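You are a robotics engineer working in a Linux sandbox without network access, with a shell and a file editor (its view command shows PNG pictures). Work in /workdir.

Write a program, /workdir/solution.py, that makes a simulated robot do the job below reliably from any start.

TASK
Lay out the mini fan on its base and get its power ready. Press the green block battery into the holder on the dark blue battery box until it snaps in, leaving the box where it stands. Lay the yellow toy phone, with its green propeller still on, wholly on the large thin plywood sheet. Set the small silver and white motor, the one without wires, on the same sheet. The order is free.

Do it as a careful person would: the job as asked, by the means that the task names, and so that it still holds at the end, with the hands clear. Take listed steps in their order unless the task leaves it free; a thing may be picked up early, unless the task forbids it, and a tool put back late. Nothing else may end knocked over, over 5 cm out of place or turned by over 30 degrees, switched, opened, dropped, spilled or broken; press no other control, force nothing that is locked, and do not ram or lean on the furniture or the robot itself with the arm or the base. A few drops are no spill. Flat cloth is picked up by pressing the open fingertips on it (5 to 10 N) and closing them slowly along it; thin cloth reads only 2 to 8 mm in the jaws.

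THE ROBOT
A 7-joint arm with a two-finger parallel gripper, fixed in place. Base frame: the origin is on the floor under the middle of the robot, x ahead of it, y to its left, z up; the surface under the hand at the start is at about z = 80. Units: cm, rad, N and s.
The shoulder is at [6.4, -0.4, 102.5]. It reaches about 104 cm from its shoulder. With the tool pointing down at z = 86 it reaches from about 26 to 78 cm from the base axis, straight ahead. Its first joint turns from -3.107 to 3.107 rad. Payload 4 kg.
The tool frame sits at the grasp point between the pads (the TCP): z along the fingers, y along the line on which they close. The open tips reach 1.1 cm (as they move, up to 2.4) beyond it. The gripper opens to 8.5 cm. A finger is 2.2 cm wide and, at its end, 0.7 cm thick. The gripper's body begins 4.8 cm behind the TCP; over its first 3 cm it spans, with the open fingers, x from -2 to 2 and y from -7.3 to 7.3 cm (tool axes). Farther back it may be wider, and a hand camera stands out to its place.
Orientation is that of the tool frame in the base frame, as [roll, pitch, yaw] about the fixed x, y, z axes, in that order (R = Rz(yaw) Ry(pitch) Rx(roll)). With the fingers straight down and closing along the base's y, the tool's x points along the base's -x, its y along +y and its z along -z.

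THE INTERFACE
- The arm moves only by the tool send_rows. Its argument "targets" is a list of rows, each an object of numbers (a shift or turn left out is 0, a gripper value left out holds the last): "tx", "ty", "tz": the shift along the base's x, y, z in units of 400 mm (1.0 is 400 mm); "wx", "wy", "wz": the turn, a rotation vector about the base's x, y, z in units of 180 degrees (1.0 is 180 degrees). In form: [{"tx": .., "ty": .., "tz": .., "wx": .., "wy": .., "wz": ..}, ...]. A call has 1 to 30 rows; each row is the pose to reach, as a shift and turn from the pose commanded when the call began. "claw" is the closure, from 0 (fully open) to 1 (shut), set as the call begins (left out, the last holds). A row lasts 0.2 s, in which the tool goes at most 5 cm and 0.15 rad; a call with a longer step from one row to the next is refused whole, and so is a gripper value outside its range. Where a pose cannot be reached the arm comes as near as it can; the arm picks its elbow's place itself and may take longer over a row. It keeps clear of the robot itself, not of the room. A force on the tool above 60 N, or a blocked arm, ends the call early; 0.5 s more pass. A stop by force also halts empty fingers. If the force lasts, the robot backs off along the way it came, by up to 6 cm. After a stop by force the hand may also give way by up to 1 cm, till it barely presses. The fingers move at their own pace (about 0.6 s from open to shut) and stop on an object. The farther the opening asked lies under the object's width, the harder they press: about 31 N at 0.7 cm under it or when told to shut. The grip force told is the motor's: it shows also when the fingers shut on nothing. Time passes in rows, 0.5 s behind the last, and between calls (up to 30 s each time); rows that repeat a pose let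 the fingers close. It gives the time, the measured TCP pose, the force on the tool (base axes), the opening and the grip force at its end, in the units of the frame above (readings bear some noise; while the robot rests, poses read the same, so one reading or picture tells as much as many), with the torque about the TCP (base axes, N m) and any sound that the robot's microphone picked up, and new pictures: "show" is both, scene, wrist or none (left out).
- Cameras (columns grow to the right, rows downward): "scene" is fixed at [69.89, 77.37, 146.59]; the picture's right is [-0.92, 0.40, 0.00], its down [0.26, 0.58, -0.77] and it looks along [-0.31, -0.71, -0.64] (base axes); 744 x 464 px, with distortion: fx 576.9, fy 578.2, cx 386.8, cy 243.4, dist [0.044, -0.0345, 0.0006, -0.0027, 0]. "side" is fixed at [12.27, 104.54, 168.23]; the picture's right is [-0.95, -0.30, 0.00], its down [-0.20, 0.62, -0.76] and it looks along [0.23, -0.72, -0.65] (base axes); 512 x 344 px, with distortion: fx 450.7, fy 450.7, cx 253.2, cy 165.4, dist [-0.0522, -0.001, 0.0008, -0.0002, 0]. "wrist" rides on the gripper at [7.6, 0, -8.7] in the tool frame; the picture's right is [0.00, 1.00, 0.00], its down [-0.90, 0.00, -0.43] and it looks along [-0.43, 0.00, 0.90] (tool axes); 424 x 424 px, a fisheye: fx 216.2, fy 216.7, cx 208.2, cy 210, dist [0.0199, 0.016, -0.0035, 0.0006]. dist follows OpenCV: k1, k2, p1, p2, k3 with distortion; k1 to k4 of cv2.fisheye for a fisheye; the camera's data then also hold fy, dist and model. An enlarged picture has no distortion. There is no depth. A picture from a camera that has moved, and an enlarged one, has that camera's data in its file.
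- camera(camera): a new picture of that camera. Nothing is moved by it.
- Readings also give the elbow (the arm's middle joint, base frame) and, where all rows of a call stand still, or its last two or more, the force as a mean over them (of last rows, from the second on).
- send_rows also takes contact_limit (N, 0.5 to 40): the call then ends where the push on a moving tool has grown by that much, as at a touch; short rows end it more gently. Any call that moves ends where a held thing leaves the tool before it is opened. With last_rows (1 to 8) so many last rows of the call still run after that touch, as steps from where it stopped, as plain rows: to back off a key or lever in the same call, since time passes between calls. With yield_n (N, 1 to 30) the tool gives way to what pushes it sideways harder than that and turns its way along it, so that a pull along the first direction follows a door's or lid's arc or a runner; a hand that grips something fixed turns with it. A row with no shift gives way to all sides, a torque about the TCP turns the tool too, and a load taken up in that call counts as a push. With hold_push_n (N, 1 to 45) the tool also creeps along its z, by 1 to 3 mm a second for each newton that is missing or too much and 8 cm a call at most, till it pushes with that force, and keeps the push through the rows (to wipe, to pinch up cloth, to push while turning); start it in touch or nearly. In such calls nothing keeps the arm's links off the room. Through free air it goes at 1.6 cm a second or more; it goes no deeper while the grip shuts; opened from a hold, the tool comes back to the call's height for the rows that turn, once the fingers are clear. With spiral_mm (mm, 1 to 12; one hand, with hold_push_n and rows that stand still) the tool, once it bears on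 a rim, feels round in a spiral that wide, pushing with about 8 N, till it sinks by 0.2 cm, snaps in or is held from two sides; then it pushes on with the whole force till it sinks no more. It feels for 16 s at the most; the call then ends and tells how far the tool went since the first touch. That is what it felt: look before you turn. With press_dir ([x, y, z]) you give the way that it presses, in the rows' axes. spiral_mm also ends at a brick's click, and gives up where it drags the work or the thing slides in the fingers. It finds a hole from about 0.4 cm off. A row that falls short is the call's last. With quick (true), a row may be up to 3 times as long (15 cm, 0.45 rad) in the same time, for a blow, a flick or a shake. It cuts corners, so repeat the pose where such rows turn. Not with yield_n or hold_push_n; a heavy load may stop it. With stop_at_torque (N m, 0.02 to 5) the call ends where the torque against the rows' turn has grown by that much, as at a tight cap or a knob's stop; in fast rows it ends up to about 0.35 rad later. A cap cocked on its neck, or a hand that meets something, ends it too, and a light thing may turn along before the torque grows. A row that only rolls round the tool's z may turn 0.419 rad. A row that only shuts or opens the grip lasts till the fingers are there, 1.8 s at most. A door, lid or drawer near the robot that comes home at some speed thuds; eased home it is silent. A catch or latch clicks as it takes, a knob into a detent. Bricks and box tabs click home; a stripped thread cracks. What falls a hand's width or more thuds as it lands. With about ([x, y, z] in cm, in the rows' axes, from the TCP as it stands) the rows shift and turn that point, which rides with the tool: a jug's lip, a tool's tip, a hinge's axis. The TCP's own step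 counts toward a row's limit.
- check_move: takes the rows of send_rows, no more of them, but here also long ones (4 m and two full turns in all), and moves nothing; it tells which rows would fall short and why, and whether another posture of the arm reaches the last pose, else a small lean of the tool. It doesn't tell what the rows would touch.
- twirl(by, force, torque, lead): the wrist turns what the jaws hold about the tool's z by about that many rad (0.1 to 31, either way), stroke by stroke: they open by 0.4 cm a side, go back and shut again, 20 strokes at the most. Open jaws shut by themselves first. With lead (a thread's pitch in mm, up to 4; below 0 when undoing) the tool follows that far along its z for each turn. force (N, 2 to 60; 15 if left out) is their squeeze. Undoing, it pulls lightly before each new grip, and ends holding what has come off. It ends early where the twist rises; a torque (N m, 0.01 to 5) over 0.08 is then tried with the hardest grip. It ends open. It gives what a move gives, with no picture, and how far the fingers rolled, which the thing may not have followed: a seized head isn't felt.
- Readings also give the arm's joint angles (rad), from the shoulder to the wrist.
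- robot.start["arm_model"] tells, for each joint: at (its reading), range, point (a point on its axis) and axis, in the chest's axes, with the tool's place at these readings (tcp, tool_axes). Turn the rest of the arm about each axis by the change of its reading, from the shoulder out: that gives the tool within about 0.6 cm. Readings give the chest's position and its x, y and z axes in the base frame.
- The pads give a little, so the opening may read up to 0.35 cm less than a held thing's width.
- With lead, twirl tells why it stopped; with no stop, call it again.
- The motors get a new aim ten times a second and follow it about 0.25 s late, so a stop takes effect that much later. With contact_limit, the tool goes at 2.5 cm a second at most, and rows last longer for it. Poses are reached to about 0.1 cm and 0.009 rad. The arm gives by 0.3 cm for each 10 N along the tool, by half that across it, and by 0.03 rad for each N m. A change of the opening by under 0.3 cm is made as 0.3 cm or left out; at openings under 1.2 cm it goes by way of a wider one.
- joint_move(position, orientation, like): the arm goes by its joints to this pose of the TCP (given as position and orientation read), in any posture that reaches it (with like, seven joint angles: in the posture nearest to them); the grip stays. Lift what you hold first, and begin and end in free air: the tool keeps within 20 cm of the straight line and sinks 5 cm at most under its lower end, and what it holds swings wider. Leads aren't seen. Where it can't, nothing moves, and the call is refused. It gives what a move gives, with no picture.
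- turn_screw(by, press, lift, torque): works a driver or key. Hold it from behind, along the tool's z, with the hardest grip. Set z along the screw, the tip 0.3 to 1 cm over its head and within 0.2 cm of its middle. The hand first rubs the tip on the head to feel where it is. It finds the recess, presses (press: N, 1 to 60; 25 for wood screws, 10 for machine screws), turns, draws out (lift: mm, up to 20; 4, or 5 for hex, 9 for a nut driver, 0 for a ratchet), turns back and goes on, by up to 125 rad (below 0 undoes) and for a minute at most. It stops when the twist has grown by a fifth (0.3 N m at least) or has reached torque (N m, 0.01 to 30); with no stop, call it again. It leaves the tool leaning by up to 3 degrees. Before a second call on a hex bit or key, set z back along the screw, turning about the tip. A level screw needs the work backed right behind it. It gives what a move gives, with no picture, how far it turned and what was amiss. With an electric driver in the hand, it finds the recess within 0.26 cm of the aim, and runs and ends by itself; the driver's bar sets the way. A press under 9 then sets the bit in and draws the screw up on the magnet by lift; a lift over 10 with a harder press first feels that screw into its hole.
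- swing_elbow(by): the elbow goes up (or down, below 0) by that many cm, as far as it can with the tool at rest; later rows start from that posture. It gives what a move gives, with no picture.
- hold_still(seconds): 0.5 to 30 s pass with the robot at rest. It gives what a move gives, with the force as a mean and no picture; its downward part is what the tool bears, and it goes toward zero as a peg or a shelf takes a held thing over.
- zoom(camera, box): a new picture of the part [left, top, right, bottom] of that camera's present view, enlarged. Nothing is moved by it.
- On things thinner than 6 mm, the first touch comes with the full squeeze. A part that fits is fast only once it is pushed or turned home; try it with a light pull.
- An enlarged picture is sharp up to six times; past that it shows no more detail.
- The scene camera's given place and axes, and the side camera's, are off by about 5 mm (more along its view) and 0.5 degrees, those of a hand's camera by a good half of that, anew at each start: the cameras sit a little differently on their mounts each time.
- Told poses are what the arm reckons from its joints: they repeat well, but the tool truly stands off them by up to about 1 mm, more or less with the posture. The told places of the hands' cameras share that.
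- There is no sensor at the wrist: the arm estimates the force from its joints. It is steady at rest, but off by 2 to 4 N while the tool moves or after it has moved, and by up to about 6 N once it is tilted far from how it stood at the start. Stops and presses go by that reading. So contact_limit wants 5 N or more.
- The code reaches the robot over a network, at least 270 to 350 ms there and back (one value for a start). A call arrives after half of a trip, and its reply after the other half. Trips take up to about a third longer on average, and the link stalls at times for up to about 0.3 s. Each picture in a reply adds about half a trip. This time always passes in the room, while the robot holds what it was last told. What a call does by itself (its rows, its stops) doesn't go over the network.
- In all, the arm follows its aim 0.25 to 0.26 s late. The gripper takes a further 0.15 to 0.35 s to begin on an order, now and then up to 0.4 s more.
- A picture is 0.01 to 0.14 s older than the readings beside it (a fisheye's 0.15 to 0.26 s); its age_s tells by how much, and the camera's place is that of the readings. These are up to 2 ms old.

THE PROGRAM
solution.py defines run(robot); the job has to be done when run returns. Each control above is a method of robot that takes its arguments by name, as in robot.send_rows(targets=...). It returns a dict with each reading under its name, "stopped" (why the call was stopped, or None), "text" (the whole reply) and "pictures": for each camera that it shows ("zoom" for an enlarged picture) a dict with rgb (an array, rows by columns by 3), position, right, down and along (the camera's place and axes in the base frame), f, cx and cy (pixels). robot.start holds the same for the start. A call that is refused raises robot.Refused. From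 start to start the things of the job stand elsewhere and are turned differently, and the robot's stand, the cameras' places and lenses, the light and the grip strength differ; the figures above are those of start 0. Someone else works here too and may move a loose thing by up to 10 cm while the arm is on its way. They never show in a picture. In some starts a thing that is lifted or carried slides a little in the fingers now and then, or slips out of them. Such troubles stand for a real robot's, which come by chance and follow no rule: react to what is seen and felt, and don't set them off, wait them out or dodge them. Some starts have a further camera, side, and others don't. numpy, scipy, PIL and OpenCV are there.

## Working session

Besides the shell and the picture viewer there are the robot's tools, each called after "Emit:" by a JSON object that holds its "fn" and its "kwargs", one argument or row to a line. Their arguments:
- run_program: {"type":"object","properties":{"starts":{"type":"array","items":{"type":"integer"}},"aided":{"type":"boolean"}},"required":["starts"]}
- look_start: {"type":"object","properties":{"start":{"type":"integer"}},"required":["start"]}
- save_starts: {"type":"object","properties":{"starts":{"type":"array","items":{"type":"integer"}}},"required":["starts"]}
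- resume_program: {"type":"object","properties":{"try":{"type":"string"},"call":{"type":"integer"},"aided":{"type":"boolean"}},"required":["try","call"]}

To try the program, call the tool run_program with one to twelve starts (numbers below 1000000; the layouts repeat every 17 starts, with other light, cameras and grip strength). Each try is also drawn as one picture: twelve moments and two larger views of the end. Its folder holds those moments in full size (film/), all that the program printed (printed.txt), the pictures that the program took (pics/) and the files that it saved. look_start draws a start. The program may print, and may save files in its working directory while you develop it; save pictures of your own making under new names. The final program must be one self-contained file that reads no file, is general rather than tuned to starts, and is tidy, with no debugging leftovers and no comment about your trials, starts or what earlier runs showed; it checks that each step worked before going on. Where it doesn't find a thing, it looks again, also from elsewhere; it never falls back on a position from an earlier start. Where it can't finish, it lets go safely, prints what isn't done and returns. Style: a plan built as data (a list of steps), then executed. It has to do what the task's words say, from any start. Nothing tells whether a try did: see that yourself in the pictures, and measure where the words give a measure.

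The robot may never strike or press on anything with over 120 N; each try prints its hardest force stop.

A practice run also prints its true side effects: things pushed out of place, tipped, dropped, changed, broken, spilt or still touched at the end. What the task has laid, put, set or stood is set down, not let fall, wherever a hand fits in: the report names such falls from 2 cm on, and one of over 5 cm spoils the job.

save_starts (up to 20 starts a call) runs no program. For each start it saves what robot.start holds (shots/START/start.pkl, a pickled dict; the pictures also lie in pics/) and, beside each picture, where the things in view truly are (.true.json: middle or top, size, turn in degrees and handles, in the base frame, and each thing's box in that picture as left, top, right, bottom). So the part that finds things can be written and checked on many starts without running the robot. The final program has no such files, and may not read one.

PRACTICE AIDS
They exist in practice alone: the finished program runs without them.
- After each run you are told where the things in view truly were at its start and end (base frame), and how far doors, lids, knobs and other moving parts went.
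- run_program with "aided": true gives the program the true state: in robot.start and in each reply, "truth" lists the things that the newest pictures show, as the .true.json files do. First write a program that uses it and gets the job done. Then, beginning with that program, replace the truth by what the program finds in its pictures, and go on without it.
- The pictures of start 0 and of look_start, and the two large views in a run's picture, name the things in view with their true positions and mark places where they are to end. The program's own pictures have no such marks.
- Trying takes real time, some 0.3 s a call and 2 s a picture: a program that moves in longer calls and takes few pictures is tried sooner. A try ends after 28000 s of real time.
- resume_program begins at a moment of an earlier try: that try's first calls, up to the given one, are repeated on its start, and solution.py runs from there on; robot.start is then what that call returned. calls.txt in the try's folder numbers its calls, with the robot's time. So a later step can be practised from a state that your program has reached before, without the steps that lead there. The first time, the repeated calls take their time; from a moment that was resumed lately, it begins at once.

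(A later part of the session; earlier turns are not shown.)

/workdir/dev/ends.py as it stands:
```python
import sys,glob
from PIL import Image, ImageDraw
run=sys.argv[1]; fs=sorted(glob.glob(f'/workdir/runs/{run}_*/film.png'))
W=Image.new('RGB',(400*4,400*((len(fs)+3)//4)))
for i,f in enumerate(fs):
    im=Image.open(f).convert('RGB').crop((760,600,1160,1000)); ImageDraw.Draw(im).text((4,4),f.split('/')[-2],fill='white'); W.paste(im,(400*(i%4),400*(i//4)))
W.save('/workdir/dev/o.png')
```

View /workdir/dev/o.png

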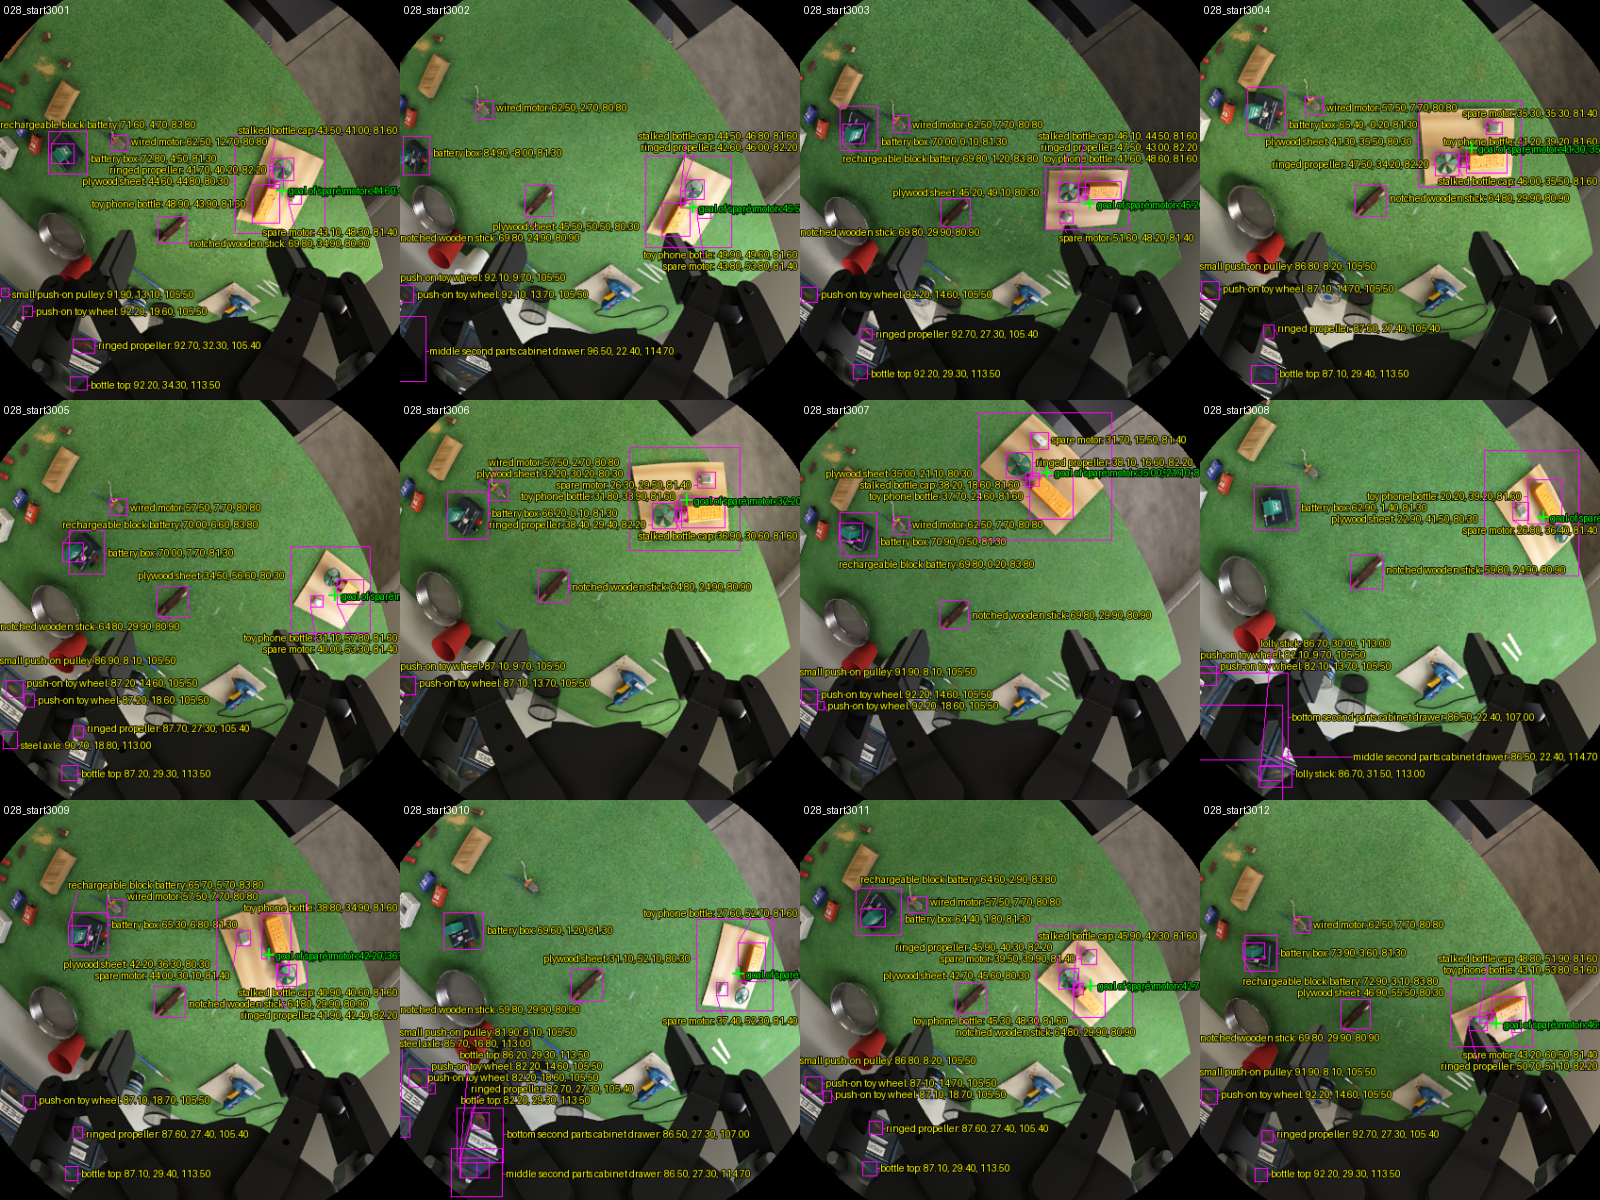

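Emit:
{"fn": "run_program", "kwargs": {
  "starts": [3013,3014,3015,3016,3017,3019,3036,41234,77777,250001,600613,987654]
}}

```text
start 3013: the program ran to its end; ended at 237 s after 119 calls; force stops 0; side effects: none; picture: runs/029_start3013/film.png
truly, at the start (base frame, cm): battery box middle [61.6, 6.9, 81.3], turned 130.0 degrees; toy phone bottle middle [51.8, 29.7, 81.0], turned 87.0 degrees; plywood sheet middle [26.3, 53.7, 80.3], turned -53.0 degrees; spare motor middle [37.0, 20.8, 80.8], turned -90.0 degrees; stalked bottle cap middle [52.1, 23.6, 81.0], turned 89.0 degrees; ringed propeller middle [51.9, 21.7, 81.6], turned -90.0 degrees; rechargeable block battery middle [39.0, 8.0, 82.4], turned -90.0 degrees; notched wooden stick middle [59.8, 29.9, 80.9], turned -90.0 degrees
truly, at the end (base frame, cm): battery box middle [61.5, 6.9, 81.3], turned 130.0 degrees; toy phone bottle middle [26.6, 58.0, 81.6], turned -116.0 degrees; plywood sheet middle [26.3, 53.7, 80.3], turned -53.0 degrees; spare motor middle [20.5, 55.5, 81.4], turned 65.0 degrees; bottle top middle [82.1, 29.4, 113.5], turned -90.0 degrees; ringed propeller middle [82.6, 27.4, 105.4], turned -90.0 degrees; push-on toy wheel middle [82.1, 18.7, 105.5], turned -90.0 degrees; push-on toy wheel middle [82.1, 14.7, 105.5], turned -90.0 degrees; notched wooden stick middle [59.8, 29.9, 80.9], turned -90.0 degrees; bottle top middle [86.1, 29.4, 113.5], turned -90.0 degrees; steel axle middle [85.6, 16.9, 113.0], turned -92.0 degrees; middle second parts cabinet drawer middle [86.5, 27.4, 114.7], slid to 0.0 (shut 0.0, open 12.5); rechargeable block battery middle [60.7, 6.2, 83.8], turned -50.0 degrees; bottom second parts cabinet drawer middle [86.5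, 27.4, 107.0], slid to 0.0 (shut 0.0, open 12.5); small push-on pulley middle [81.8, 8.2, 105.5], turned -90.0 degrees; steel axle middle [85.6, 14.9, 113.0], turned 92.0 degrees
truly, parts that move: battery box switch slides from 0 (shut) to 8 (open) mm: -0 at the start, -0 to -0 on the way, 0 at the end; bottom right parts cabinet drawer slides from 0 (shut) to 125 (open) mm: 0 at the start, 0 to 0 on the way, 0 at the end; middle second parts cabinet drawer slides from 0 (shut) to 125 (open) mm: 0 at the start, 0 to 0 on the way, 0 at the end; bottom second parts cabinet drawer slides from 0 (shut) to 125 (open) mm: 0 at the start, 0 to 0 on the way, 0 at the end; middle third parts cabinet drawer slides from 0 (shut) to 125 (open) mm: 0 at the start, 0 to 0 on the way, 0 at the end; red push-in terminal turns from 0 (shut) to 90 (open) degrees: 0 at the start, 0 to 0 on the way, 0 at the end; black push-in terminal turns from 0 (shut) to 90 (open) degrees: 0 at the start, 0 to 0 on the way, 0 at the end; wired motor shaft turns from 0 (shut) to 360 (open) degrees: 0 at the start, 0 to 0 on the way, 0 at the end
Setback in 'set the motor on the sheet': the spare motor is no longer where it was

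start 3014: the program ran to its end; ended at 290 s after 149 calls; force stops 0; side effects: none; picture: runs/029_start3014/film.png
truly, at the start (base frame, cm): battery box middle [69.7, 6.8, 81.3], turned 89.0 degrees; toy phone bottle middle [51.8, 34.7, 81.0], turned 87.0 degrees; plywood sheet middle [26.2, 52.3, 80.3], turned -23.0 degrees; spare motor middle [37.0, 25.8, 80.8], turned -90.0 degrees; rechargeable block battery middle [39.0, 13.0, 82.4], turned -90.0 degrees; ringed propeller middle [51.9, 26.7, 81.6], turned -90.0 degrees; stalked bottle cap middle [52.1, 28.6, 81.0], turned 89.0 degrees; notched wooden stick middle [59.8, 34.9, 80.9], turned -90.0 degrees; wired motor middle [52.5, 12.7, 80.8], turned 90.0 degrees
truly, at the end (base frame, cm): battery box middle [69.7, 6.8, 81.3], turned 89.0 degrees; toy phone bottle middle [22.2, 50.9, 81.6], turned -99.0 degrees; plywood sheet middle [26.2, 52.3, 80.3], turned -23.0 degrees; spare motor middle [30.4, 54.7, 81.4], turned 80.0 degrees; bottle top middle [82.1, 30.4, 113.5], turned -90.0 degrees; push-on toy wheel middle [82.1, 23.7, 105.5], turned -90.0 degrees; bottle top middle [82.1, 34.4, 113.5], turned -90.0 degrees; ringed propeller middle [82.6, 32.4, 105.4], turned -90.0 degrees; small push-on pulley middle [81.8, 13.2, 105.5], turned -90.0 degrees; wired motor middle [52.5, 12.7, 80.8], turned 90.0 degrees; aa battery middle [83.7, 13.3, 113.6], turned 0.0 degrees; notched wooden stick middle [59.8, 34.9, 80.9], turned -90.0 degrees; bottle top middle [86.1, 30.4, 113.5], turned -90.0 degrees; aa battery middle [83.7, 10.8, 113.6], turned 0.0 degrees; middle third parts cabinet drawer middle [86.5, 21.7, 114.7], slid to 0.0 (shut 0.0, open 12.5); medium push-on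 pulley middle [82.1, 8.9, 105.5], turned -90.0 degrees
truly, parts that move: battery box switch slides from 0 (shut) to 8 (open) mm: -0 at the start, -0 to -0 on the way, 0 at the end; bottom right parts cabinet drawer slides from 0 (shut) to 125 (open) mm: 0 at the start, 0 to 0 on the way, 0 at the end; red push-in terminal turns from 0 (shut) to 90 (open) degrees: -0 at the start, -0 to -0 on the way, 0 at the end; black push-in terminal turns from 0 (shut) to 90 (open) degrees: -0 at the start, -0 to -0 on the way, 0 at the end; bottom second parts cabinet drawer slides from 0 (shut) to 125 (open) mm: 0 at the start, 0 to 0 on the way, 0 at the end; pinwheel pin turns from 0 (shut) to 360 (open) degrees: 0 at the start, -0.4 to 0 on the way, -0.4 at the end; wired motor shaft turns from 0 (shut) to 360 (open) degrees: 0 at the start, 0 to 0 on the way, 0 at the end; white spare motor shaft turns from 0 (shut) to 360 (open) degrees: -0 at the start, -0 to -0 on the way, 0 at the end
Setback in 'press the battery into the holder until it snaps in': the battery has slid in the fingers and needs a new grip
Setback in 'set the motor on the sheet': the spare motor is no longer where it was

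start 3015: the program ran to its end; ended at 453 s after 240 calls; force stops 0; side effects: none; picture: runs/029_start3015/film.png
truly, at the start (base frame, cm): battery box middle [51.0, 3.5, 81.3], turned -3.0 degrees; toy phone bottle middle [56.8, 34.7, 81.0], turned 87.0 degrees; plywood sheet middle [32.4, 68.9, 80.3], turned -57.0 degrees; spare motor middle [42.0, 25.8, 80.8], turned -90.0 degrees; rechargeable block battery middle [44.0, 13.0, 82.4], turned -90.0 degrees; wood offcut middle [53.0, -9.0, 80.5], turned -75.0 degrees; sawn pine block middle [60.0, -3.5, 81.0], turned 5.0 degrees; wired motor middle [57.5, 12.7, 80.8], turned 90.0 degrees; wood offcut middle [51.5, -18.0, 80.5], turned -35.0 degrees; wood offcut middle [62.5, -17.0, 80.4], turned 5.0 degrees; rechargeable block battery middle [72.3, -4.5, 80.8], turned -78.0 degrees; rechargeable block battery middle [71.9, -9.8, 80.8], turned -98.0 degrees; sanding block middle [56.0, -28.0, 81.5], turned -10.0 degrees; ringed propeller middle [56.9, 26.7, 81.6], turned -90.0 degrees; stalked bottle cap middle [57.1, 28.6, 81.0], turned 89.0 degrees; aa battery middle [88.7, 8.3, 113.6], turned 0.0 degrees
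truly, at the end (base frame, cm): battery box middle [51.1, 2.2, 81.3], turned 3.0 degrees; toy phone bottle middle [32.2, 64.1, 81.6], turned -128.0 degrees; plywood sheet middle [32.4, 68.9, 80.3], turned -57.0 degrees; spare motor middle [38.3, 66.9, 81.4], turned 50.0 degrees; wired motor middle [57.5, 12.7, 80.8], turned 90.0 degrees; rechargeable block battery middle [51.0, 3.4, 83.8], turned 3.0 degrees; notched wooden stick middle [64.8, 34.9, 80.9], turned -90.0 degrees; bottle top middle [87.1, 30.4, 113.5], turned -90.0 degrees; push-on toy wheel middle [87.1, 23.7, 105.5], turned -90.0 degrees; push-on toy wheel middle [87.1, 19.7, 105.5], turned -90.0 degrees; bottle top middle [87.1, 34.4, 113.5], turned -90.0 degrees; ringed propeller middle [87.6, 32.4, 105.4], turned -90.0 degrees; small push-on pulley middle [86.8, 13.2, 105.5], turned -90.0 degrees; aa battery middle [88.7, 13.3, 113.6], turned 0.0 degrees; medium push-on pulley middle [87.1, 8.9, 105.5], turned -90.0 degrees; aa battery middle [88.7, 10.8, 113.6], turned 0.0 degrees
truly, parts that move: battery box switch slides from 0 (shut) to 8 (open) mm: -0 at the start, -0 to -0 on the way, -0 at the end; black push-in terminal turns from 0 (shut) to 90 (open) degrees: 0 at the start, 0 to 0 on the way, 0 at the end; red push-in terminal turns from 0 (shut) to 90 (open) degrees: 0 at the start, 0 to 0 on the way, 0 at the end; wired motor shaft turns from 0 (shut) to 360 (open) degrees: 0 at the start, 0 to 0 on the way, 0 at the end; pinwheel pin turns from 0 (shut) to 360 (open) degrees: 0 at the start, 0 to 0.9 on the way, 0.8 at the end; glue gun trigger slides from 0 (shut) to 12 (open) mm: -0 at the start, -0 to -0 on the way, -0 at the end; white spare motor shaft turns from 0 (shut)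 to 360 (open) degrees: -0 at the start, -0 to -0 on the way, 0 at the end; bottom second parts cabinet drawer slides from 0 (shut) to 125 (open) mm: 0 at the start, 0 to 0 on the way, 0 at the end
Setback in 'press the battery into the holder until it snaps in': the battery has slid in the fingers and needs a new grip
Setback in 'press the battery into the holder until it snaps in': stopped in row 9: the held thing left the tool; the commanded pose is now the measured one
Setback in 'press the battery into the holder until it snaps in': the fingers met something beside the block battery
Setback in 'press the battery into the holder until it snaps in': the fingers met something beside the block battery

start 3016: the program ran to its end; ended at 287 s after 154 calls; force stops 0; side effects: none; picture: runs/029_start3016/film.png
truly, at the start (base frame, cm): battery box middle [70.6, 8.1, 81.3], turned -95.0 degrees; toy phone bottle middle [56.8, 34.7, 81.0], turned 87.0 degrees; plywood sheet middle [33.7, 62.5, 80.3], turned 154.0 degrees; spare motor middle [42.0, 25.8, 80.8], turned -90.0 degrees
truly, at the end (base frame, cm): battery box middle [70.6, 8.1, 81.3], turned -95.0 degrees; toy phone bottle middle [29.6, 61.4, 81.6], turned 151.0 degrees; plywood sheet middle [33.7, 62.5, 80.3], turned 154.0 degrees; spare motor middle [37.8, 64.7, 81.4], turned 65.0 degrees; wired motor middle [57.5, 12.7, 80.8], turned 90.0 degrees; bottle top middle [87.2, 30.3, 113.5], turned -90.0 degrees; notched wooden stick middle [64.8, 34.9, 80.9], turned -90.0 degrees; push-on toy wheel middle [87.2, 19.6, 105.5], turned -90.0 degrees; ringed propeller middle [87.7, 32.3, 105.4], turned -90.0 degrees; small push-on pulley middle [86.9, 13.1, 105.5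], turned -90.0 degrees; battery box switch middle [69.3, 8.2, 83.0], slid to -0.0 (shut 0.0, open 0.8); rechargeable block battery middle [71.7, 8.0, 83.8], turned -95.0 degrees; aa battery middle [88.7, 13.3, 113.6], turned 0.0 degrees; medium push-on pulley middle [87.2, 8.9, 105.5], turned -90.0 degrees; aa battery middle [88.7, 10.8, 113.6], turned 0.0 degrees; middle third parts cabinet drawer middle [91.5, 21.6, 114.7], slid to 0.0 (shut 0.0, open 12.5)
truly, parts that move: battery box switch slides from 0 (shut) to 8 (open) mm: -0 at the start, -0 to -0 on the way, -0 at the end; black push-in terminal turns from 0 (shut) to 90 (open) degrees: 0 at the start, 0 to 0 on the way, 0 at the end; red push-in terminal turns from 0 (shut) to 90 (open) degrees: 0 at the start, 0 to 0 on the way, 0 at the end; pinwheel pin turns from 0 (shut) to 360 (open) degrees: 0 at the start, -0.3 to 0 on the way, -0.2 at the end; wired motor shaft turns from 0 (shut) to 360 (open) degrees: 0 at the start, 0 to 0 on the way, 0 at the end; glue gun trigger slides from 0 (shut) to 12 (open) mm: -0 at the start, -0 to -0 on the way, -0 at the end; white spare motor shaft turns from 0 (shut) to 360 (open) degrees: -0 at the start, -0 to -0 on the way, -0 at the end; middle third parts cabinet drawer slides from 0 (shut) to 125 (open) mm: 0 at the start, 0 to 0 on the way, 0 at the end
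Setback in 'set the motor on the sheet': stopped in row 4: the held thing left the tool; the commanded pose is now the measured one
Setback in 'set the motor on the sheet': stopped in row 11: the held thing left the tool; the commanded pose is now the measured one
Setback in 'set the motor on the sheet': the spare motor is no longer where it was

start 3017: the program ran to its end; ended at 215 s after 109 calls; force stops 0; side effects: none; picture: runs/029_start3017/film.png
truly, at the start (base frame, cm): battery box middle [55.2, 2.8, 81.3], turned -74.0 degrees; toy phone bottle middle [61.8, 24.7, 81.0], turned 87.0 degrees; plywood sheet middle [35.7, 38.1, 80.3], turned -78.0 degrees; spare motor middle [47.0, 15.8, 80.8], turned -90.0 degrees; stalked bottle cap middle [62.1, 18.6, 81.0], turned 89.0 degrees; ringed propeller middle [61.9, 16.6, 81.6], turned -90.0 degrees; rechargeable block battery middle [49.0, 3.0, 82.4], turned -90.0 degrees; battery box switch middle [53.9, 2.4, 83.0], slid to -0.0 (shut 0.0, open 0.8); notched wooden stick middle [69.8, 24.9, 80.9], turned -90.0 degrees; black push-in terminal middle [51.9, 2.8, 80.9], turned to -0.0 degrees (shut 0.0, open 90.0); red push-in terminal middle [52.4, 1.1, 80.9], turned to 0.0 degrees (shut 0.0, open 90.0); wired motor middle [62.5, 2.7, 80.8], turned 90.0 degrees; white motor lead middle [61.4, -0.3, 80.9]; blue motor lead middle [63.3, -0.6, 80.9]; ringed propeller middle [92.7, 22.3, 105.4], turned -90.0 degrees; hot glue stick middle [64.7, 61.5, 80.3], turned 177.0 degrees
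truly, at the end (base frame, cm): battery box middle [55.2, 2.7, 81.3], turned -74.0 degrees; toy phone bottle middle [37.8, 41.8, 81.6], turned -145.0 degrees; plywood sheet middle [35.7, 38.1, 80.3], turned -78.0 degrees; spare motor middle [33.1, 32.1, 81.4], turned 34.0 degrees; ringed propeller middle [39.3, 33.9, 82.2], turned -79.0 degrees; stalked bottle cap middle [39.1, 35.9, 81.6], turned 106.0 degrees; rechargeable block battery middle [56.4, 3.1, 83.8], turned -74.0 degrees; white spare motor shaft middle [33.5, 30.3, 81.3], turned to -0.0 degrees (shut 0.0, open 360.0); notched wooden stick middle [69.8, 24.9, 80.9], turned -90.0 degrees; battery box switch middle [53.9, 2.4, 83.0], slid to 0.0 (shut 0.0, open 0.8); black push-in terminal middle [51.9, 2.8, 80.9], turned to 0.0 degrees (shut 0.0, open 90.0); red push-in terminal middle [52.4, 1.0, 80.9], turned to 0.0 degrees (shut 0.0, open 90.0); wired motor middle [62.5, 2.7, 80.8], turned 90.0 degrees; bottle top middle [92.2, 24.3, 113.5], turned -90.0 degrees; bottle top middle [92.2, 20.3, 113.5], turned -90.0 degrees; white motor lead middle [61.4, -0.3, 80.9]
truly, parts that move: battery box switch slides from 0 (shut) to 8 (open) mm: -0 at the start, -0 to -0 on the way, 0 at the end; black push-in terminal turns from 0 (shut) to 90 (open) degrees: -0 at the start, -0 to -0 on the way, 0 at the end; red push-in terminal turns from 0 (shut) to 90 (open) degrees: 0 at the start, 0 to 0 on the way, 0 at the end; wired motor shaft turns from 0 (shut) to 360 (open) degrees: 0 at the start, 0 to 0 on the way, 0 at the end; white spare motor shaft turns from 0 (shut) to 360 (open) degrees: -0 at the start, -0 to -0 on the way, -0 at the end; pinwheel pin turns from 0 (shut) to 360 (open) degrees: 0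 at the start, 0 to 0.5 on the way, 0.4 at the end

start 3019: the program ran to its end; ended at 312 s after 158 calls; force stops 0; side effects: none; picture: runs/029_start3019/film.png
truly, at the start (base frame, cm): battery box middle [84.7, -8.0, 81.3], turned -176.0 degrees; toy phone bottle middle [61.8, 24.7, 81.0], turned 87.0 degrees; plywood sheet middle [45.5, 50.5, 80.3], turned 27.0 degrees; spare motor middle [47.0, 15.8, 80.8], turned -90.0 degrees; rechargeable block battery middle [49.0, 3.0, 82.4], turned -90.0 degrees; wired motor middle [62.5, 2.7, 80.8], turned 90.0 degrees; ringed propeller middle [61.9, 16.6, 81.6], turned -90.0 degrees; wood offcut middle [58.0, -19.0, 80.5], turned -75.0 degrees; stalked bottle cap middle [62.1, 18.6, 81.0], turned 89.0 degrees; sawn pine block middle [65.0, -13.5, 81.0], turned 5.0 degrees
truly, at the end (base frame, cm): battery box middle [84.7, -8.0, 81.3], turned -175.0 degrees; toy phone bottle middle [49.8, 49.5, 81.6], turned -28.0 degrees; plywood sheet middle [45.5, 50.5, 80.3], turned 27.0 degrees; spare motor middle [41.6, 52.8, 81.4], turned 27.0 degrees; notched wooden stick middle [69.8, 24.9, 80.9], turned -90.0 degrees; ringed propeller middle [42.5, 46.0, 82.2], turned -155.0 degrees; stalked bottle cap middle [44.4, 46.7, 81.6], turned 24.0 degrees; wired motor middle [62.5, 2.7, 80.8], turned 90.0 degrees; bottle top middle [92.2, 24.3, 113.5], turned -90.0 degrees; ringed propeller middle [92.7, 22.3, 105.4], turned -90.0 degrees; push-on toy wheel middle [92.2, 13.6, 105.5], turned -90.0 degrees; white spare motor shaft middle [40.0, 52.0, 81.3], turned to -0.0 degrees (shut 0.0, open 360.0); push-on toy wheel middle [92.2, 9.6, 105.5], turned -90.0 degrees; middle second parts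 cabinet drawer middle [96.5, 22.3, 114.7], slid to 0.0 (shut 0.0, open 12.5); bottom second parts cabinet drawer middle [96.5, 22.3, 107.0], slid to 0.0 (shut 0.0, open 12.5)
truly, parts that move: battery box switch slides from 0 (shut) to 8 (open) mm: -0 at the start, -0 to -0 on the way, 0 at the end; red push-in terminal turns from 0 (shut) to 90 (open) degrees: 0 at the start, 0 to 0 on the way, 0 at the end; middle second parts cabinet drawer slides from 0 (shut) to 125 (open) mm: 0 at the start, 0 to 0 on the way, 0 at the end; bottom second parts cabinet drawer slides from 0 (shut) to 125 (open) mm: 0 at the start, 0 to 0 on the way, 0 at the end; black push-in terminal turns from 0 (shut) to 90 (open) degrees: 0 at the start, 0 to 0 on the way, 0 at the end; bottom right parts cabinet drawer slides from 0 (shut) to 125 (open) mm: 0 at the start, 0 to 0 on the way, 0 at the end; middle right parts cabinet drawer slides from 0 (shut) to 125 (open) mm: 0 at the start, 0 to 0 on the way, 0 at the end; bottom third parts cabinet drawer slides from 0 (shut) to 125 (open) mm: 0 at the start, 0 to 0 on the way, 0 at the end
Setback in 'set the motor on the sheet': the spare motor is no longer where it was
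Setback in 'set the motor on the sheet': stopped in row 4: the held thing left the tool; the commanded pose is now the measured one
Setback in 'set the motor on the sheet': stopped in row 13: the held thing left the tool; the commanded pose is now the measured one

start 3036: the program ran to its end; ended at 242 s after 113 calls; force stops 0; side effects: none; picture: runs/029_start3036/film.png
truly, at the start (base frame, cm): battery box middle [84.7, -8.0, 81.3], turned -176.0 degrees; toy phone bottle middle [61.8, 24.7, 81.0], turned 87.0 degrees; plywood sheet middle [45.5, 50.5, 80.3], turned 27.0 degrees; spare motor middle [47.0, 15.8, 80.8], turned -90.0 degrees; rechargeable block battery middle [49.0, 3.0, 82.4], turned -90.0 degrees; ringed propeller middle [61.9, 16.6, 81.6], turned -90.0 degrees; stalked bottle cap middle [62.1, 18.6, 81.0], turned 89.0 degrees; wired motor middle [62.5, 2.7, 80.8], turned 90.0 degrees; notched wooden stick middle [69.8, 24.9, 80.9], turned -90.0 degrees; sawn pine block middle [65.0, -13.5, 81.0], turned 5.0 degrees
truly, at the end (base frame, cm): battery box middle [84.6, -9.0, 81.3], turned -176.0 degrees; toy phone bottle middle [49.9, 49.5, 81.6], turned -74.0 degrees; plywood sheet middle [45.5, 50.5, 80.3], turned 27.0 degrees; spare motor middle [43.9, 53.7, 81.4], turned 19.0 degrees; notched wooden stick middle [69.8, 24.9, 80.9], turned -90.0 degrees; ringed propeller middle [42.6, 46.0, 82.2], turned -154.0 degrees; pinwheel pin middle [42.6, 46.0, 82.2], turned to 0.7 degrees (shut 0.0, open 360.0); stalked bottle cap middle [44.5, 46.7, 81.6], turned 24.0 degrees; wired motor middle [62.5, 2.7, 80.8], turned 90.0 degrees; bottle top middle [92.2, 24.3, 113.5], turned -90.0 degrees; bottle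 top middle [92.2, 20.3, 113.5], turned -90.0 degrees; ringed propeller middle [92.7, 22.3, 105.4], turned -90.0 degrees; white spare motor shaft middle [44.7, 52.1, 81.3], turned to 0.0 degrees (shut 0.0, open 360.0); push-on toy wheel middle [92.2, 13.6, 105.5], turned -90.0 degrees; push-on toy wheel middle [92.2, 9.6, 105.5], turned -90.0 degrees; bottle top middle [96.2, 20.3, 113.5], turned -90.0 degrees
truly, parts that move: middle second parts cabinet drawer slides from 0 (shut) to 125 (open) mm: 0 at the start, 0 to 0 on the way, 0 at the end; bottom right parts cabinet drawer slides from 0 (shut) to 125 (open) mm: 0 at the start, 0 to 0 on the way, 0 at the end; middle right parts cabinet drawer slides from 0 (shut) to 125 (open) mm: 0 at the start, 0 to 0 on the way, 0 at the end; battery box switch slides from 0 (shut) to 8 (open) mm: -0 at the start, -0 to -0 on the way, -0 at the end; red push-in terminal turns from 0 (shut) to 90 (open) degrees: 0 at the start, 0 to 0 on the way, 0 at the end; black push-in terminal turns from 0 (shut) to 90 (open) degrees: 0 at the start, 0 to 0 on the way, 0 at the end; white spare motor shaft turns from 0 (shut) to 360 (open) degrees: -0 at the start, -0 to -0 on the way, 0 at the end; glue gun trigger slides from 0 (shut) to 12 (open) mm: -0 at the start, -0 to -0 on the way, -0 at the end

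start 41234: the program ran to its end; ended at 195 s after 104 calls; force stops 0; side effects: none; picture: runs/029_start41234/film.png
truly, at the start (base frame, cm): battery box middle [72.7, 4.6, 81.3], turned 79.0 degrees; toy phone bottle middle [61.8, 34.7, 81.0], turned 87.0 degrees; plywood sheet middle [44.6, 44.8, 80.3], turned 29.0 degrees; spare motor middle [47.0, 25.8, 80.8], turned -90.0 degrees; rechargeable block battery middle [49.0, 13.0, 82.4], turned -90.0 degrees; ringed propeller middle [61.9, 26.7, 81.6], turned -90.0 degrees; stalked bottle cap middle [62.1, 28.6, 81.0], turned 89.0 degrees; wired motor middle [62.5, 12.7, 80.8], turned 90.0 degrees
truly, at the end (base frame, cm): battery box middle [72.7, 4.6, 81.3], turned 78.0 degrees; toy phone bottle middle [48.8, 44.1, 81.6], turned 1.0 degrees; plywood sheet middle [44.6, 44.8, 80.3], turned 29.0 degrees; spare motor middle [38.4, 45.5, 81.4], turned -151.0 degrees; ringed propeller middle [41.8, 40.2, 82.2], turned -152.0 degrees; wired motor middle [62.5, 12.7, 80.8], turned 90.0 degrees; stalked bottle cap middle [43.6, 41.0, 81.6], turned 27.0 degrees; notched wooden stick middle [69.8, 34.9, 80.9], turned -90.0 degrees; white spare motor shaft middle [39.4, 43.9, 81.3], turned to 0.0 degrees (shut 0.0, open 360.0); rechargeable block battery middle [71.6, 4.8, 83.8], turned -101.0 degrees; bottle top middle [92.1, 30.4, 113.5], turned -90.0 degrees; bottle top middle [92.1, 34.4, 113.5], turned -90.0 degrees; ringed propeller middle [92.6, 32.4, 105.4], turned -90.0 degrees; battery box switch middle [74.0, 4.3, 83.0], slid to -0.0 (shut 0.0, open 0.8); small push-on pulley middle [91.8, 13.2, 105.5], turned -90.0 degrees; aa battery middle [93.7, 13.3, 113.6], turned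 0.0 degrees
truly, parts that move: battery box switch slides from 0 (shut) to 8 (open) mm: -0 at the start, -0 to -0 on the way, -0 at the end; black push-in terminal turns from 0 (shut) to 90 (open) degrees: 0 at the start, 0 to 0 on the way, 0 at the end; red push-in terminal turns from 0 (shut) to 90 (open) degrees: -0 at the start, -0 to -0 on the way, 0 at the end; middle third parts cabinet drawer slides from 0 (shut) to 125 (open) mm: 0 at the start, 0 to 0 on the way, 0 at the end; bottom second parts cabinet drawer slides from 0 (shut) to 125 (open) mm: 0 at the start, 0 to 0 on the way, 0 at the end; bottom left parts cabinet drawer slides from 0 (shut) to 125 (open) mm: 0 at the start, 0 to 0 on the way, 0 at the end; pinwheel pin turns from 0 (shut) to 360 (open) degrees: 0 at the start, 0 to 0.1 on the way, 0.1 at the end; wired motor shaft turns from 0 (shut) to 360 (open) degrees: 0 at the start, 0 to 0 on the way, 0 at the end

start 77777: the program ran to its end; ended at 206 s after 104 calls; force stops 0; side effects: none; picture: runs/029_start77777/film.png
truly, at the start (base frame, cm): battery box middle [64.4, 1.8, 81.3], turned -8.0 degrees; toy phone bottle middle [56.8, 29.7, 81.0], turned 87.0 degrees; plywood sheet middle [42.7, 45.6, 80.3], turned 97.0 degrees; spare motor middle [42.0, 20.8, 80.8], turned -90.0 degrees; rechargeable block battery middle [44.0, 8.0, 82.4], turned -90.0 degrees; wired motor middle [57.5, 7.7, 80.8], turned 90.0 degrees; battery box switch middle [64.2, 0.5, 83.0], slid to -0.0 (shut 0.0, open 0.8); sawn pine block middle [60.0, -8.5, 81.0], turned 5.0 degrees; wood offcut middle [53.0, -14.0, 80.5], turned -75.0 degrees; ringed propeller middle [56.9, 21.7, 81.6], turned -90.0 degrees; wood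 offcut middle [51.5, -23.0, 80.5], turned -35.0 degrees; stalked bottle cap middle [57.1, 23.6, 81.0], turned 89.0 degrees; wood offcut middle [62.5, -22.0, 80.4], turned 5.0 degrees; rechargeable block battery middle [72.3, -9.5, 80.8], turned -78.0 degrees; rechargeable block battery middle [71.9, -14.8, 80.8], turned -98.0 degrees; aa battery middle [88.7, 3.3, 113.6], turned 0.0 degrees
truly, at the end (base frame, cm): battery box middle [64.4, 1.8, 81.3], turned -9.0 degrees; toy phone bottle middle [45.2, 48.4, 81.6], turned 70.0 degrees; plywood sheet middle [42.7, 45.6, 80.3], turned 97.0 degrees; spare motor middle [39.7, 39.8, 81.4], turned -105.0 degrees; ringed propeller middle [46.1, 40.3, 82.2], turned -84.0 degrees; notched wooden stick middle [64.8, 29.9, 80.9], turned -90.0 degrees; bottle top middle [87.1, 25.4, 113.5], turned -90.0 degrees; white spare motor shaft middle [40.0, 38.0, 81.3], turned to -0.0 degrees (shut 0.0, open 360.0); bottle top middle [87.1, 29.4, 113.5], turned -90.0 degrees; stalked bottle cap middle [46.0, 42.3, 81.6], turned 95.0 degrees; wired motor middle [57.5, 7.7, 80.8], turned 90.0 degrees; ringed propeller middle [87.6, 27.4, 105.4], turned -90.0 degrees; push-on toy wheel middle [87.1, 18.7, 105.5], turned -90.0 degrees; push-on toy wheel middle [87.1, 14.7, 105.5], turned -90.0 degrees; rechargeable block battery middle [64.6, 2.9, 83.8], turned 171.0 degrees; steel axle middle [90.6, 18.9, 113.0], turned 90.0 degrees
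truly, parts that move: battery box switch slides from 0 (shut) to 8 (open) mm: -0 at the start, -0 to -0 on the way, -0 at the end; red push-in terminal turns from 0 (shut) to 90 (open) degrees: 0 at the start, 0 to 0 on the way, 0 at the end; black push-in terminal turns from 0 (shut) to 90 (open) degrees: 0 at the start, 0 to 0 on the way, 0 at the end; wired motor shaft turns from 0 (shut) to 360 (open) degrees: 0 at the start, 0 to 0 on the way, 0 at the end; glue gun trigger slides from 0 (shut) to 12 (open) mm: -0 at the start, -0 to -0 on the way, -0 at the end; pinwheel pin turns from 0 (shut) to 360 (open) degrees: 0 at the start, 0 to 0.6 on the way, 0.6 at the end; white spare motor shaft turns from 0 (shut) to 360 (open) degrees: -0 at the start, -0 to -0 on the way, -0 at the end

start 250001: the program ran to its end; ended at 215 s after 107 calls; force stops 0; side effects: none; picture: runs/029_start250001/film.png
truly, at the start (base frame, cm): battery box middle [62.9, 1.3, 81.3], turned 55.0 degrees; toy phone bottle middle [51.8, 24.7, 81.0], turned 87.0 degrees; plywood sheet middle [22.9, 41.5, 80.3], turned -90.0 degrees; spare motor middle [37.0, 15.8, 80.8], turned -90.0 degrees; wired motor middle [52.5, 2.7, 80.8], turned 90.0 degrees; rechargeable block battery middle [39.0, 3.0, 82.4], turned -90.0 degrees; ringed propeller middle [51.9, 16.6, 81.6], turned -90.0 degrees; sawn pine block middle [55.0, -13.5, 81.0], turned 5.0 degrees; stalked bottle cap middle [52.1, 18.6, 81.0], turned 89.0 degrees; wood offcut middle [48.0, -19.0, 80.5], turned -75.0 degrees; push-on toy wheel middle [82.2, 9.6, 105.5], turned -90.0 degrees; push-on toy wheel middle [82.2, 13.6, 105.5], turned -90.0 degrees; aa battery middle [83.7, 0.8, 113.6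], turned 0.0 degrees; aa battery middle [83.7, 3.3, 113.6], turned 0.0 degrees; rechargeable block battery middle [67.3, -14.5, 80.8], turned -78.0 degrees; notched wooden stick middle [59.8, 24.9, 80.9], turned -90.0 degrees
truly, at the end (base frame, cm): battery box middle [63.0, 1.3, 81.3], turned 54.0 degrees; toy phone bottle middle [20.2, 39.2, 81.6], turned 28.0 degrees; plywood sheet middle [22.9, 41.5, 80.3], turned -90.0 degrees; spare motor middle [26.9, 36.1, 81.4], turned -139.0 degrees; bottle top middle [82.2, 24.3, 113.5], turned -90.0 degrees; bottle top middle [82.2, 20.3, 113.5], turned -90.0 degrees; ringed propeller middle [82.7, 22.3, 105.4], turned -90.0 degrees; notched wooden stick middle [59.8, 24.9, 80.9], turned -90.0 degrees; push-on toy wheel middle [82.2, 13.6, 105.5], turned -90.0 degrees; bottle top middle [86.2, 24.3, 113.5], turned -90.0 degrees; push-on toy wheel middle [82.2, 9.6, 105.5], turned -90.0 degrees; middle second parts cabinet drawer middle [86.5, 22.3, 114.7], slid to 0.0 (shut 0.0, open 12.5); bottom second parts cabinet drawer middle [86.5, 22.3, 107.0], slid to 0.0 (shut 0.0, open 12.5); lolly stick middle [86.7, 30.0, 113.0], turned 0.0 degrees; lolly stick middle [86.7, 31.5, 113.0], turned 0.0 degrees; wooden dowel middle [86.2, 24.5, 120.9], turned 0.0 degrees
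truly, parts that move: middle right parts cabinet drawer slides from 0 (shut) to 125 (open) mm: 0 at the start, 0 to 0 on the way, 0 at the end; bottom right parts cabinet drawer slides from 0 (shut) to 125 (open) mm: 0 at the start, 0 to 0 on the way, 0 at the end; middle second parts cabinet drawer slides from 0 (shut) to 125 (open) mm: 0 at the start, 0 to 0 on the way, 0 at the end; bottom second parts cabinet drawer slides from 0 (shut) to 125 (open) mm: 0 at the start, 0 to 0 on the way, 0 at the end; battery box switch slides from 0 (shut) to 8 (open) mm: -0 at the start, -0 to -0 on the way, -0 at the end; red push-in terminal turns from 0 (shut) to 90 (open) degrees: -0 at the start, -0 to -0 on the way, 0 at the end; black push-in terminal turns from 0 (shut) to 90 (open) degrees: 0 at the start, 0 to 0 on the way, 0 at the end; pinwheel pin turns from 0 (shut) to 360 (open) degrees: 0 at the start, 0 to 0.9 on the way, 0.9 at the end

start 600613: the program ran to its end; ended at 349 s after 192 calls; force stops 0; side effects: none; picture: runs/029_start600613/film.png
truly, at the start (base frame, cm): battery box middle [73.9, 3.7, 81.3], turned 119.0 degrees; toy phone bottle middle [61.8, 29.7, 81.0], turned 87.0 degrees; plywood sheet middle [46.9, 55.5, 80.3], turned -17.0 degrees; spare motor middle [47.0, 20.8, 80.8], turned -90.0 degrees
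truly, at the end (base frame, cm): battery box middle [73.9, 3.7, 81.3], turned 119.0 degrees; toy phone bottle middle [43.1, 53.9, 81.6], turned -43.0 degrees; plywood sheet middle [46.9, 55.5, 80.3], turned -17.0 degrees; spare motor middle [43.3, 60.6, 81.4], turned 72.0 degrees; notched wooden stick middle [69.8, 29.9, 80.9], turned -90.0 degrees; wired motor middle [62.5, 7.7, 80.8], turned 90.0 degrees; ringed propeller middle [50.7, 51.2, 82.2], turned -20.0 degrees; bottle top middle [92.1, 29.4, 113.5], turned -90.0 degrees; stalked bottle cap middle [48.8, 52.0, 81.6], turned 159.0 degrees; ringed propeller middle [92.6, 27.4, 105.4], turned -90.0 degrees; rechargeable block battery middle [72.9, 3.1, 83.8], turned -61.0 degrees; push-on toy wheel middle [92.1, 14.7, 105.5], turned -90.0 degrees; battery box switch middle [75.0, 4.3, 83.0], slid to 0.0 (shut 0.0, open 0.8); red push-in terminal middle [76.2, 6.0, 80.9], turned to 0.0 degrees (shut 0.0, open 90.0); small push-on pulley middle [91.8, 8.2, 105.5], turned -90.0 degrees; steel axle middle [95.6, 16.9, 113.0], turned -92.0 degrees
truly, parts that move: battery box switch slides from 0 (shut) to 8 (open) mm: -0 at the start, -0 to -0 on the way, 0 at the end; black push-in terminal turns from 0 (shut) to 90 (open) degrees: -0 at the start, -0 to -0 on the way, 0 at the end; red push-in terminal turns from 0 (shut) to 90 (open) degrees: -0 at the start, -0 to -0 on the way, 0 at the end; middle second parts cabinet drawer slides from 0 (shut) to 125 (open) mm: 0 at the start, 0 to 0 on the way, 0 at the end; bottom second parts cabinet drawer slides from 0 (shut) to 125 (open) mm: 0 at the start, 0 to 0 on the way, 0 at the end; glue gun trigger slides from 0 (shut) to 12 (open) mm: -0 at the start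, -0 to -0 on the way, -0 at the end; pinwheel pin turns from 0 (shut) to 360 (open) degrees: 0 at the start, -0.1 to 0 on the way, 0 at the end; white spare motor shaft turns from 0 (shut) to 360 (open) degrees: -0 at the start, -0 to -0 on the way, -0 at the end
Setback in 'set the motor on the sheet': stopped in row 8: the held thing left the tool; the commanded pose is now the measured one
Setback in 'set the motor on the sheet': the spare motor is no longer where it was
Setback in 'set the motor on the sheet': stopped in row 2: the held thing left the tool; the commanded pose is now the measured one
Setback in 'set the motor on the sheet': stopped in row 8: the held thing left the tool; the commanded pose is now the measured one
Setback in 'set the motor on the sheet': the spare motor slipped out of the fingers

start 987654: the program ran to its end; ended at 232 s after 120 calls; force stops 0; side effects: none; picture: runs/029_start987654/film.png
truly, at the start (base frame, cm): battery box middle [69.7, 6.8, 81.3], turned 89.0 degrees; toy phone bottle middle [51.8, 34.7, 81.0], turned 87.0 degrees; plywood sheet middle [26.2, 52.3, 80.3], turned -23.0 degrees; spare motor middle [37.0, 25.8, 80.8], turned -90.0 degrees; rechargeable block battery middle [39.0, 13.0, 82.4], turned -90.0 degrees; wired motor middle [52.5, 12.7, 80.8], turned 90.0 degrees; ringed propeller middle [51.9, 26.7, 81.6], turned -90.0 degrees; stalked bottle cap middle [52.1, 28.6, 81.0], turned 89.0 degrees; sawn pine block middle [55.0, -3.5, 81.0], turned 5.0 degrees; wood offcut middle [48.0, -9.0, 80.5], turned -75.0 degrees; aa battery middle [83.7, 10.8, 113.6], turned 0.0 degrees; aa battery middle [83.7, 8.3, 113.6], turned 0.0 degrees; battery box switch middle [71.0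, 6.8, 83.0], slid to -0.0 (shut 0.0, open 0.8); push-on toy wheel middle [82.1, 23.7, 105.5], turned -90.0 degrees; notched wooden stick middle [59.8, 34.9, 80.9], turned -90.0 degrees; bottle top middle [82.1, 30.4, 113.5], turned -90.0 degrees
truly, at the end (base frame, cm): battery box middle [69.8, 6.7, 81.3], turned 89.0 degrees; toy phone bottle middle [22.2, 51.0, 81.6], turned -102.0 degrees; plywood sheet middle [26.2, 52.3, 80.3], turned -23.0 degrees; spare motor middle [32.7, 53.8, 81.4], turned 76.0 degrees; bottle top middle [82.1, 30.4, 113.5], turned -90.0 degrees; push-on toy wheel middle [82.1, 23.7, 105.5], turned -90.0 degrees; bottle top middle [82.1, 34.4, 113.5], turned -90.0 degrees; ringed propeller middle [82.6, 32.4, 105.4], turned -90.0 degrees; small push-on pulley middle [81.8, 13.2, 105.5], turned -90.0 degrees; wired motor middle [52.5, 12.7, 80.8], turned 90.0 degrees; aa battery middle [83.7, 13.3, 113.6], turned 0.0 degrees; notched wooden stick middle [59.8, 34.9, 80.9], turned -90.0 degrees; bottle top middle [86.1, 30.4, 113.5], turned -90.0 degrees; aa battery middle [83.7, 10.8, 113.6], turned 0.0 degrees; middle third parts cabinet drawer middle [86.5, 21.7, 114.7], slid to 0.0 (shut 0.0, open 12.5); medium push-on pulley middle [82.1, 8.9, 105.5], turned -90.0 degrees
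truly, parts that move: battery box switch slides from 0 (shut) to 8 (open) mm: -0 at the start, -0 to -0 on the way, -0 at the end; middle third parts cabinet drawer slides from 0 (shut) to 125 (open) mm: 0 at the start, 0 to 0 on the way, 0 at the end; red push-in terminal turns from 0 (shut) to 90 (open) degrees: -0 at the start, -0 to -0 on the way, 0 at the end; black push-in terminal turns from 0 (shut) to 90 (open) degrees: -0 at the start, -0 to -0 on the way, 0 at the end; bottom right parts cabinet drawer slides from 0 (shut) to 125 (open) mm: 0 at the start, 0 to 0 on the way, 0 at the end; bottom second parts cabinet drawer slides from 0 (shut) to 125 (open) mm: 0 at the start, 0 to 0 on the way, 0 at the end; pinwheel pin turns from 0 (shut) to 360 (open) degrees: 0 at the start, 0 to 0.4 on the way, 0.1 at the end; wired motor shaft turns from 0 (shut) to 360 (open) degrees: 0 at the start, 0 to 0 on the way, 0 at the end
Setback in 'set the motor on the sheet': the spare motor is no longer where it was
```

```bash
cd /workdir && ls && python dev/ends.py 029 && wc -l solution.py && cat build.sh
```

```text
__pycache__
build.sh
dev
pics
runs
shots
solution.py
src
start0
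summ.py
1424 solution.py
#!/bin/sh
# build.sh [dev [verbose [test [seed]]]]
cd /workdir
cat src/*.py > solution.py
if [ "$1" = dev ]; then printf '\nVERBOSE = %s\nSAVE = True\nTEST = "%s"\nSEED = %s\n' "${2:-False}" "$3" "${4:-0}" >> solution.py; cat dev/hook.py >> solution.py; fi
python -m py_compile solution.py && wc -l solution.py
```

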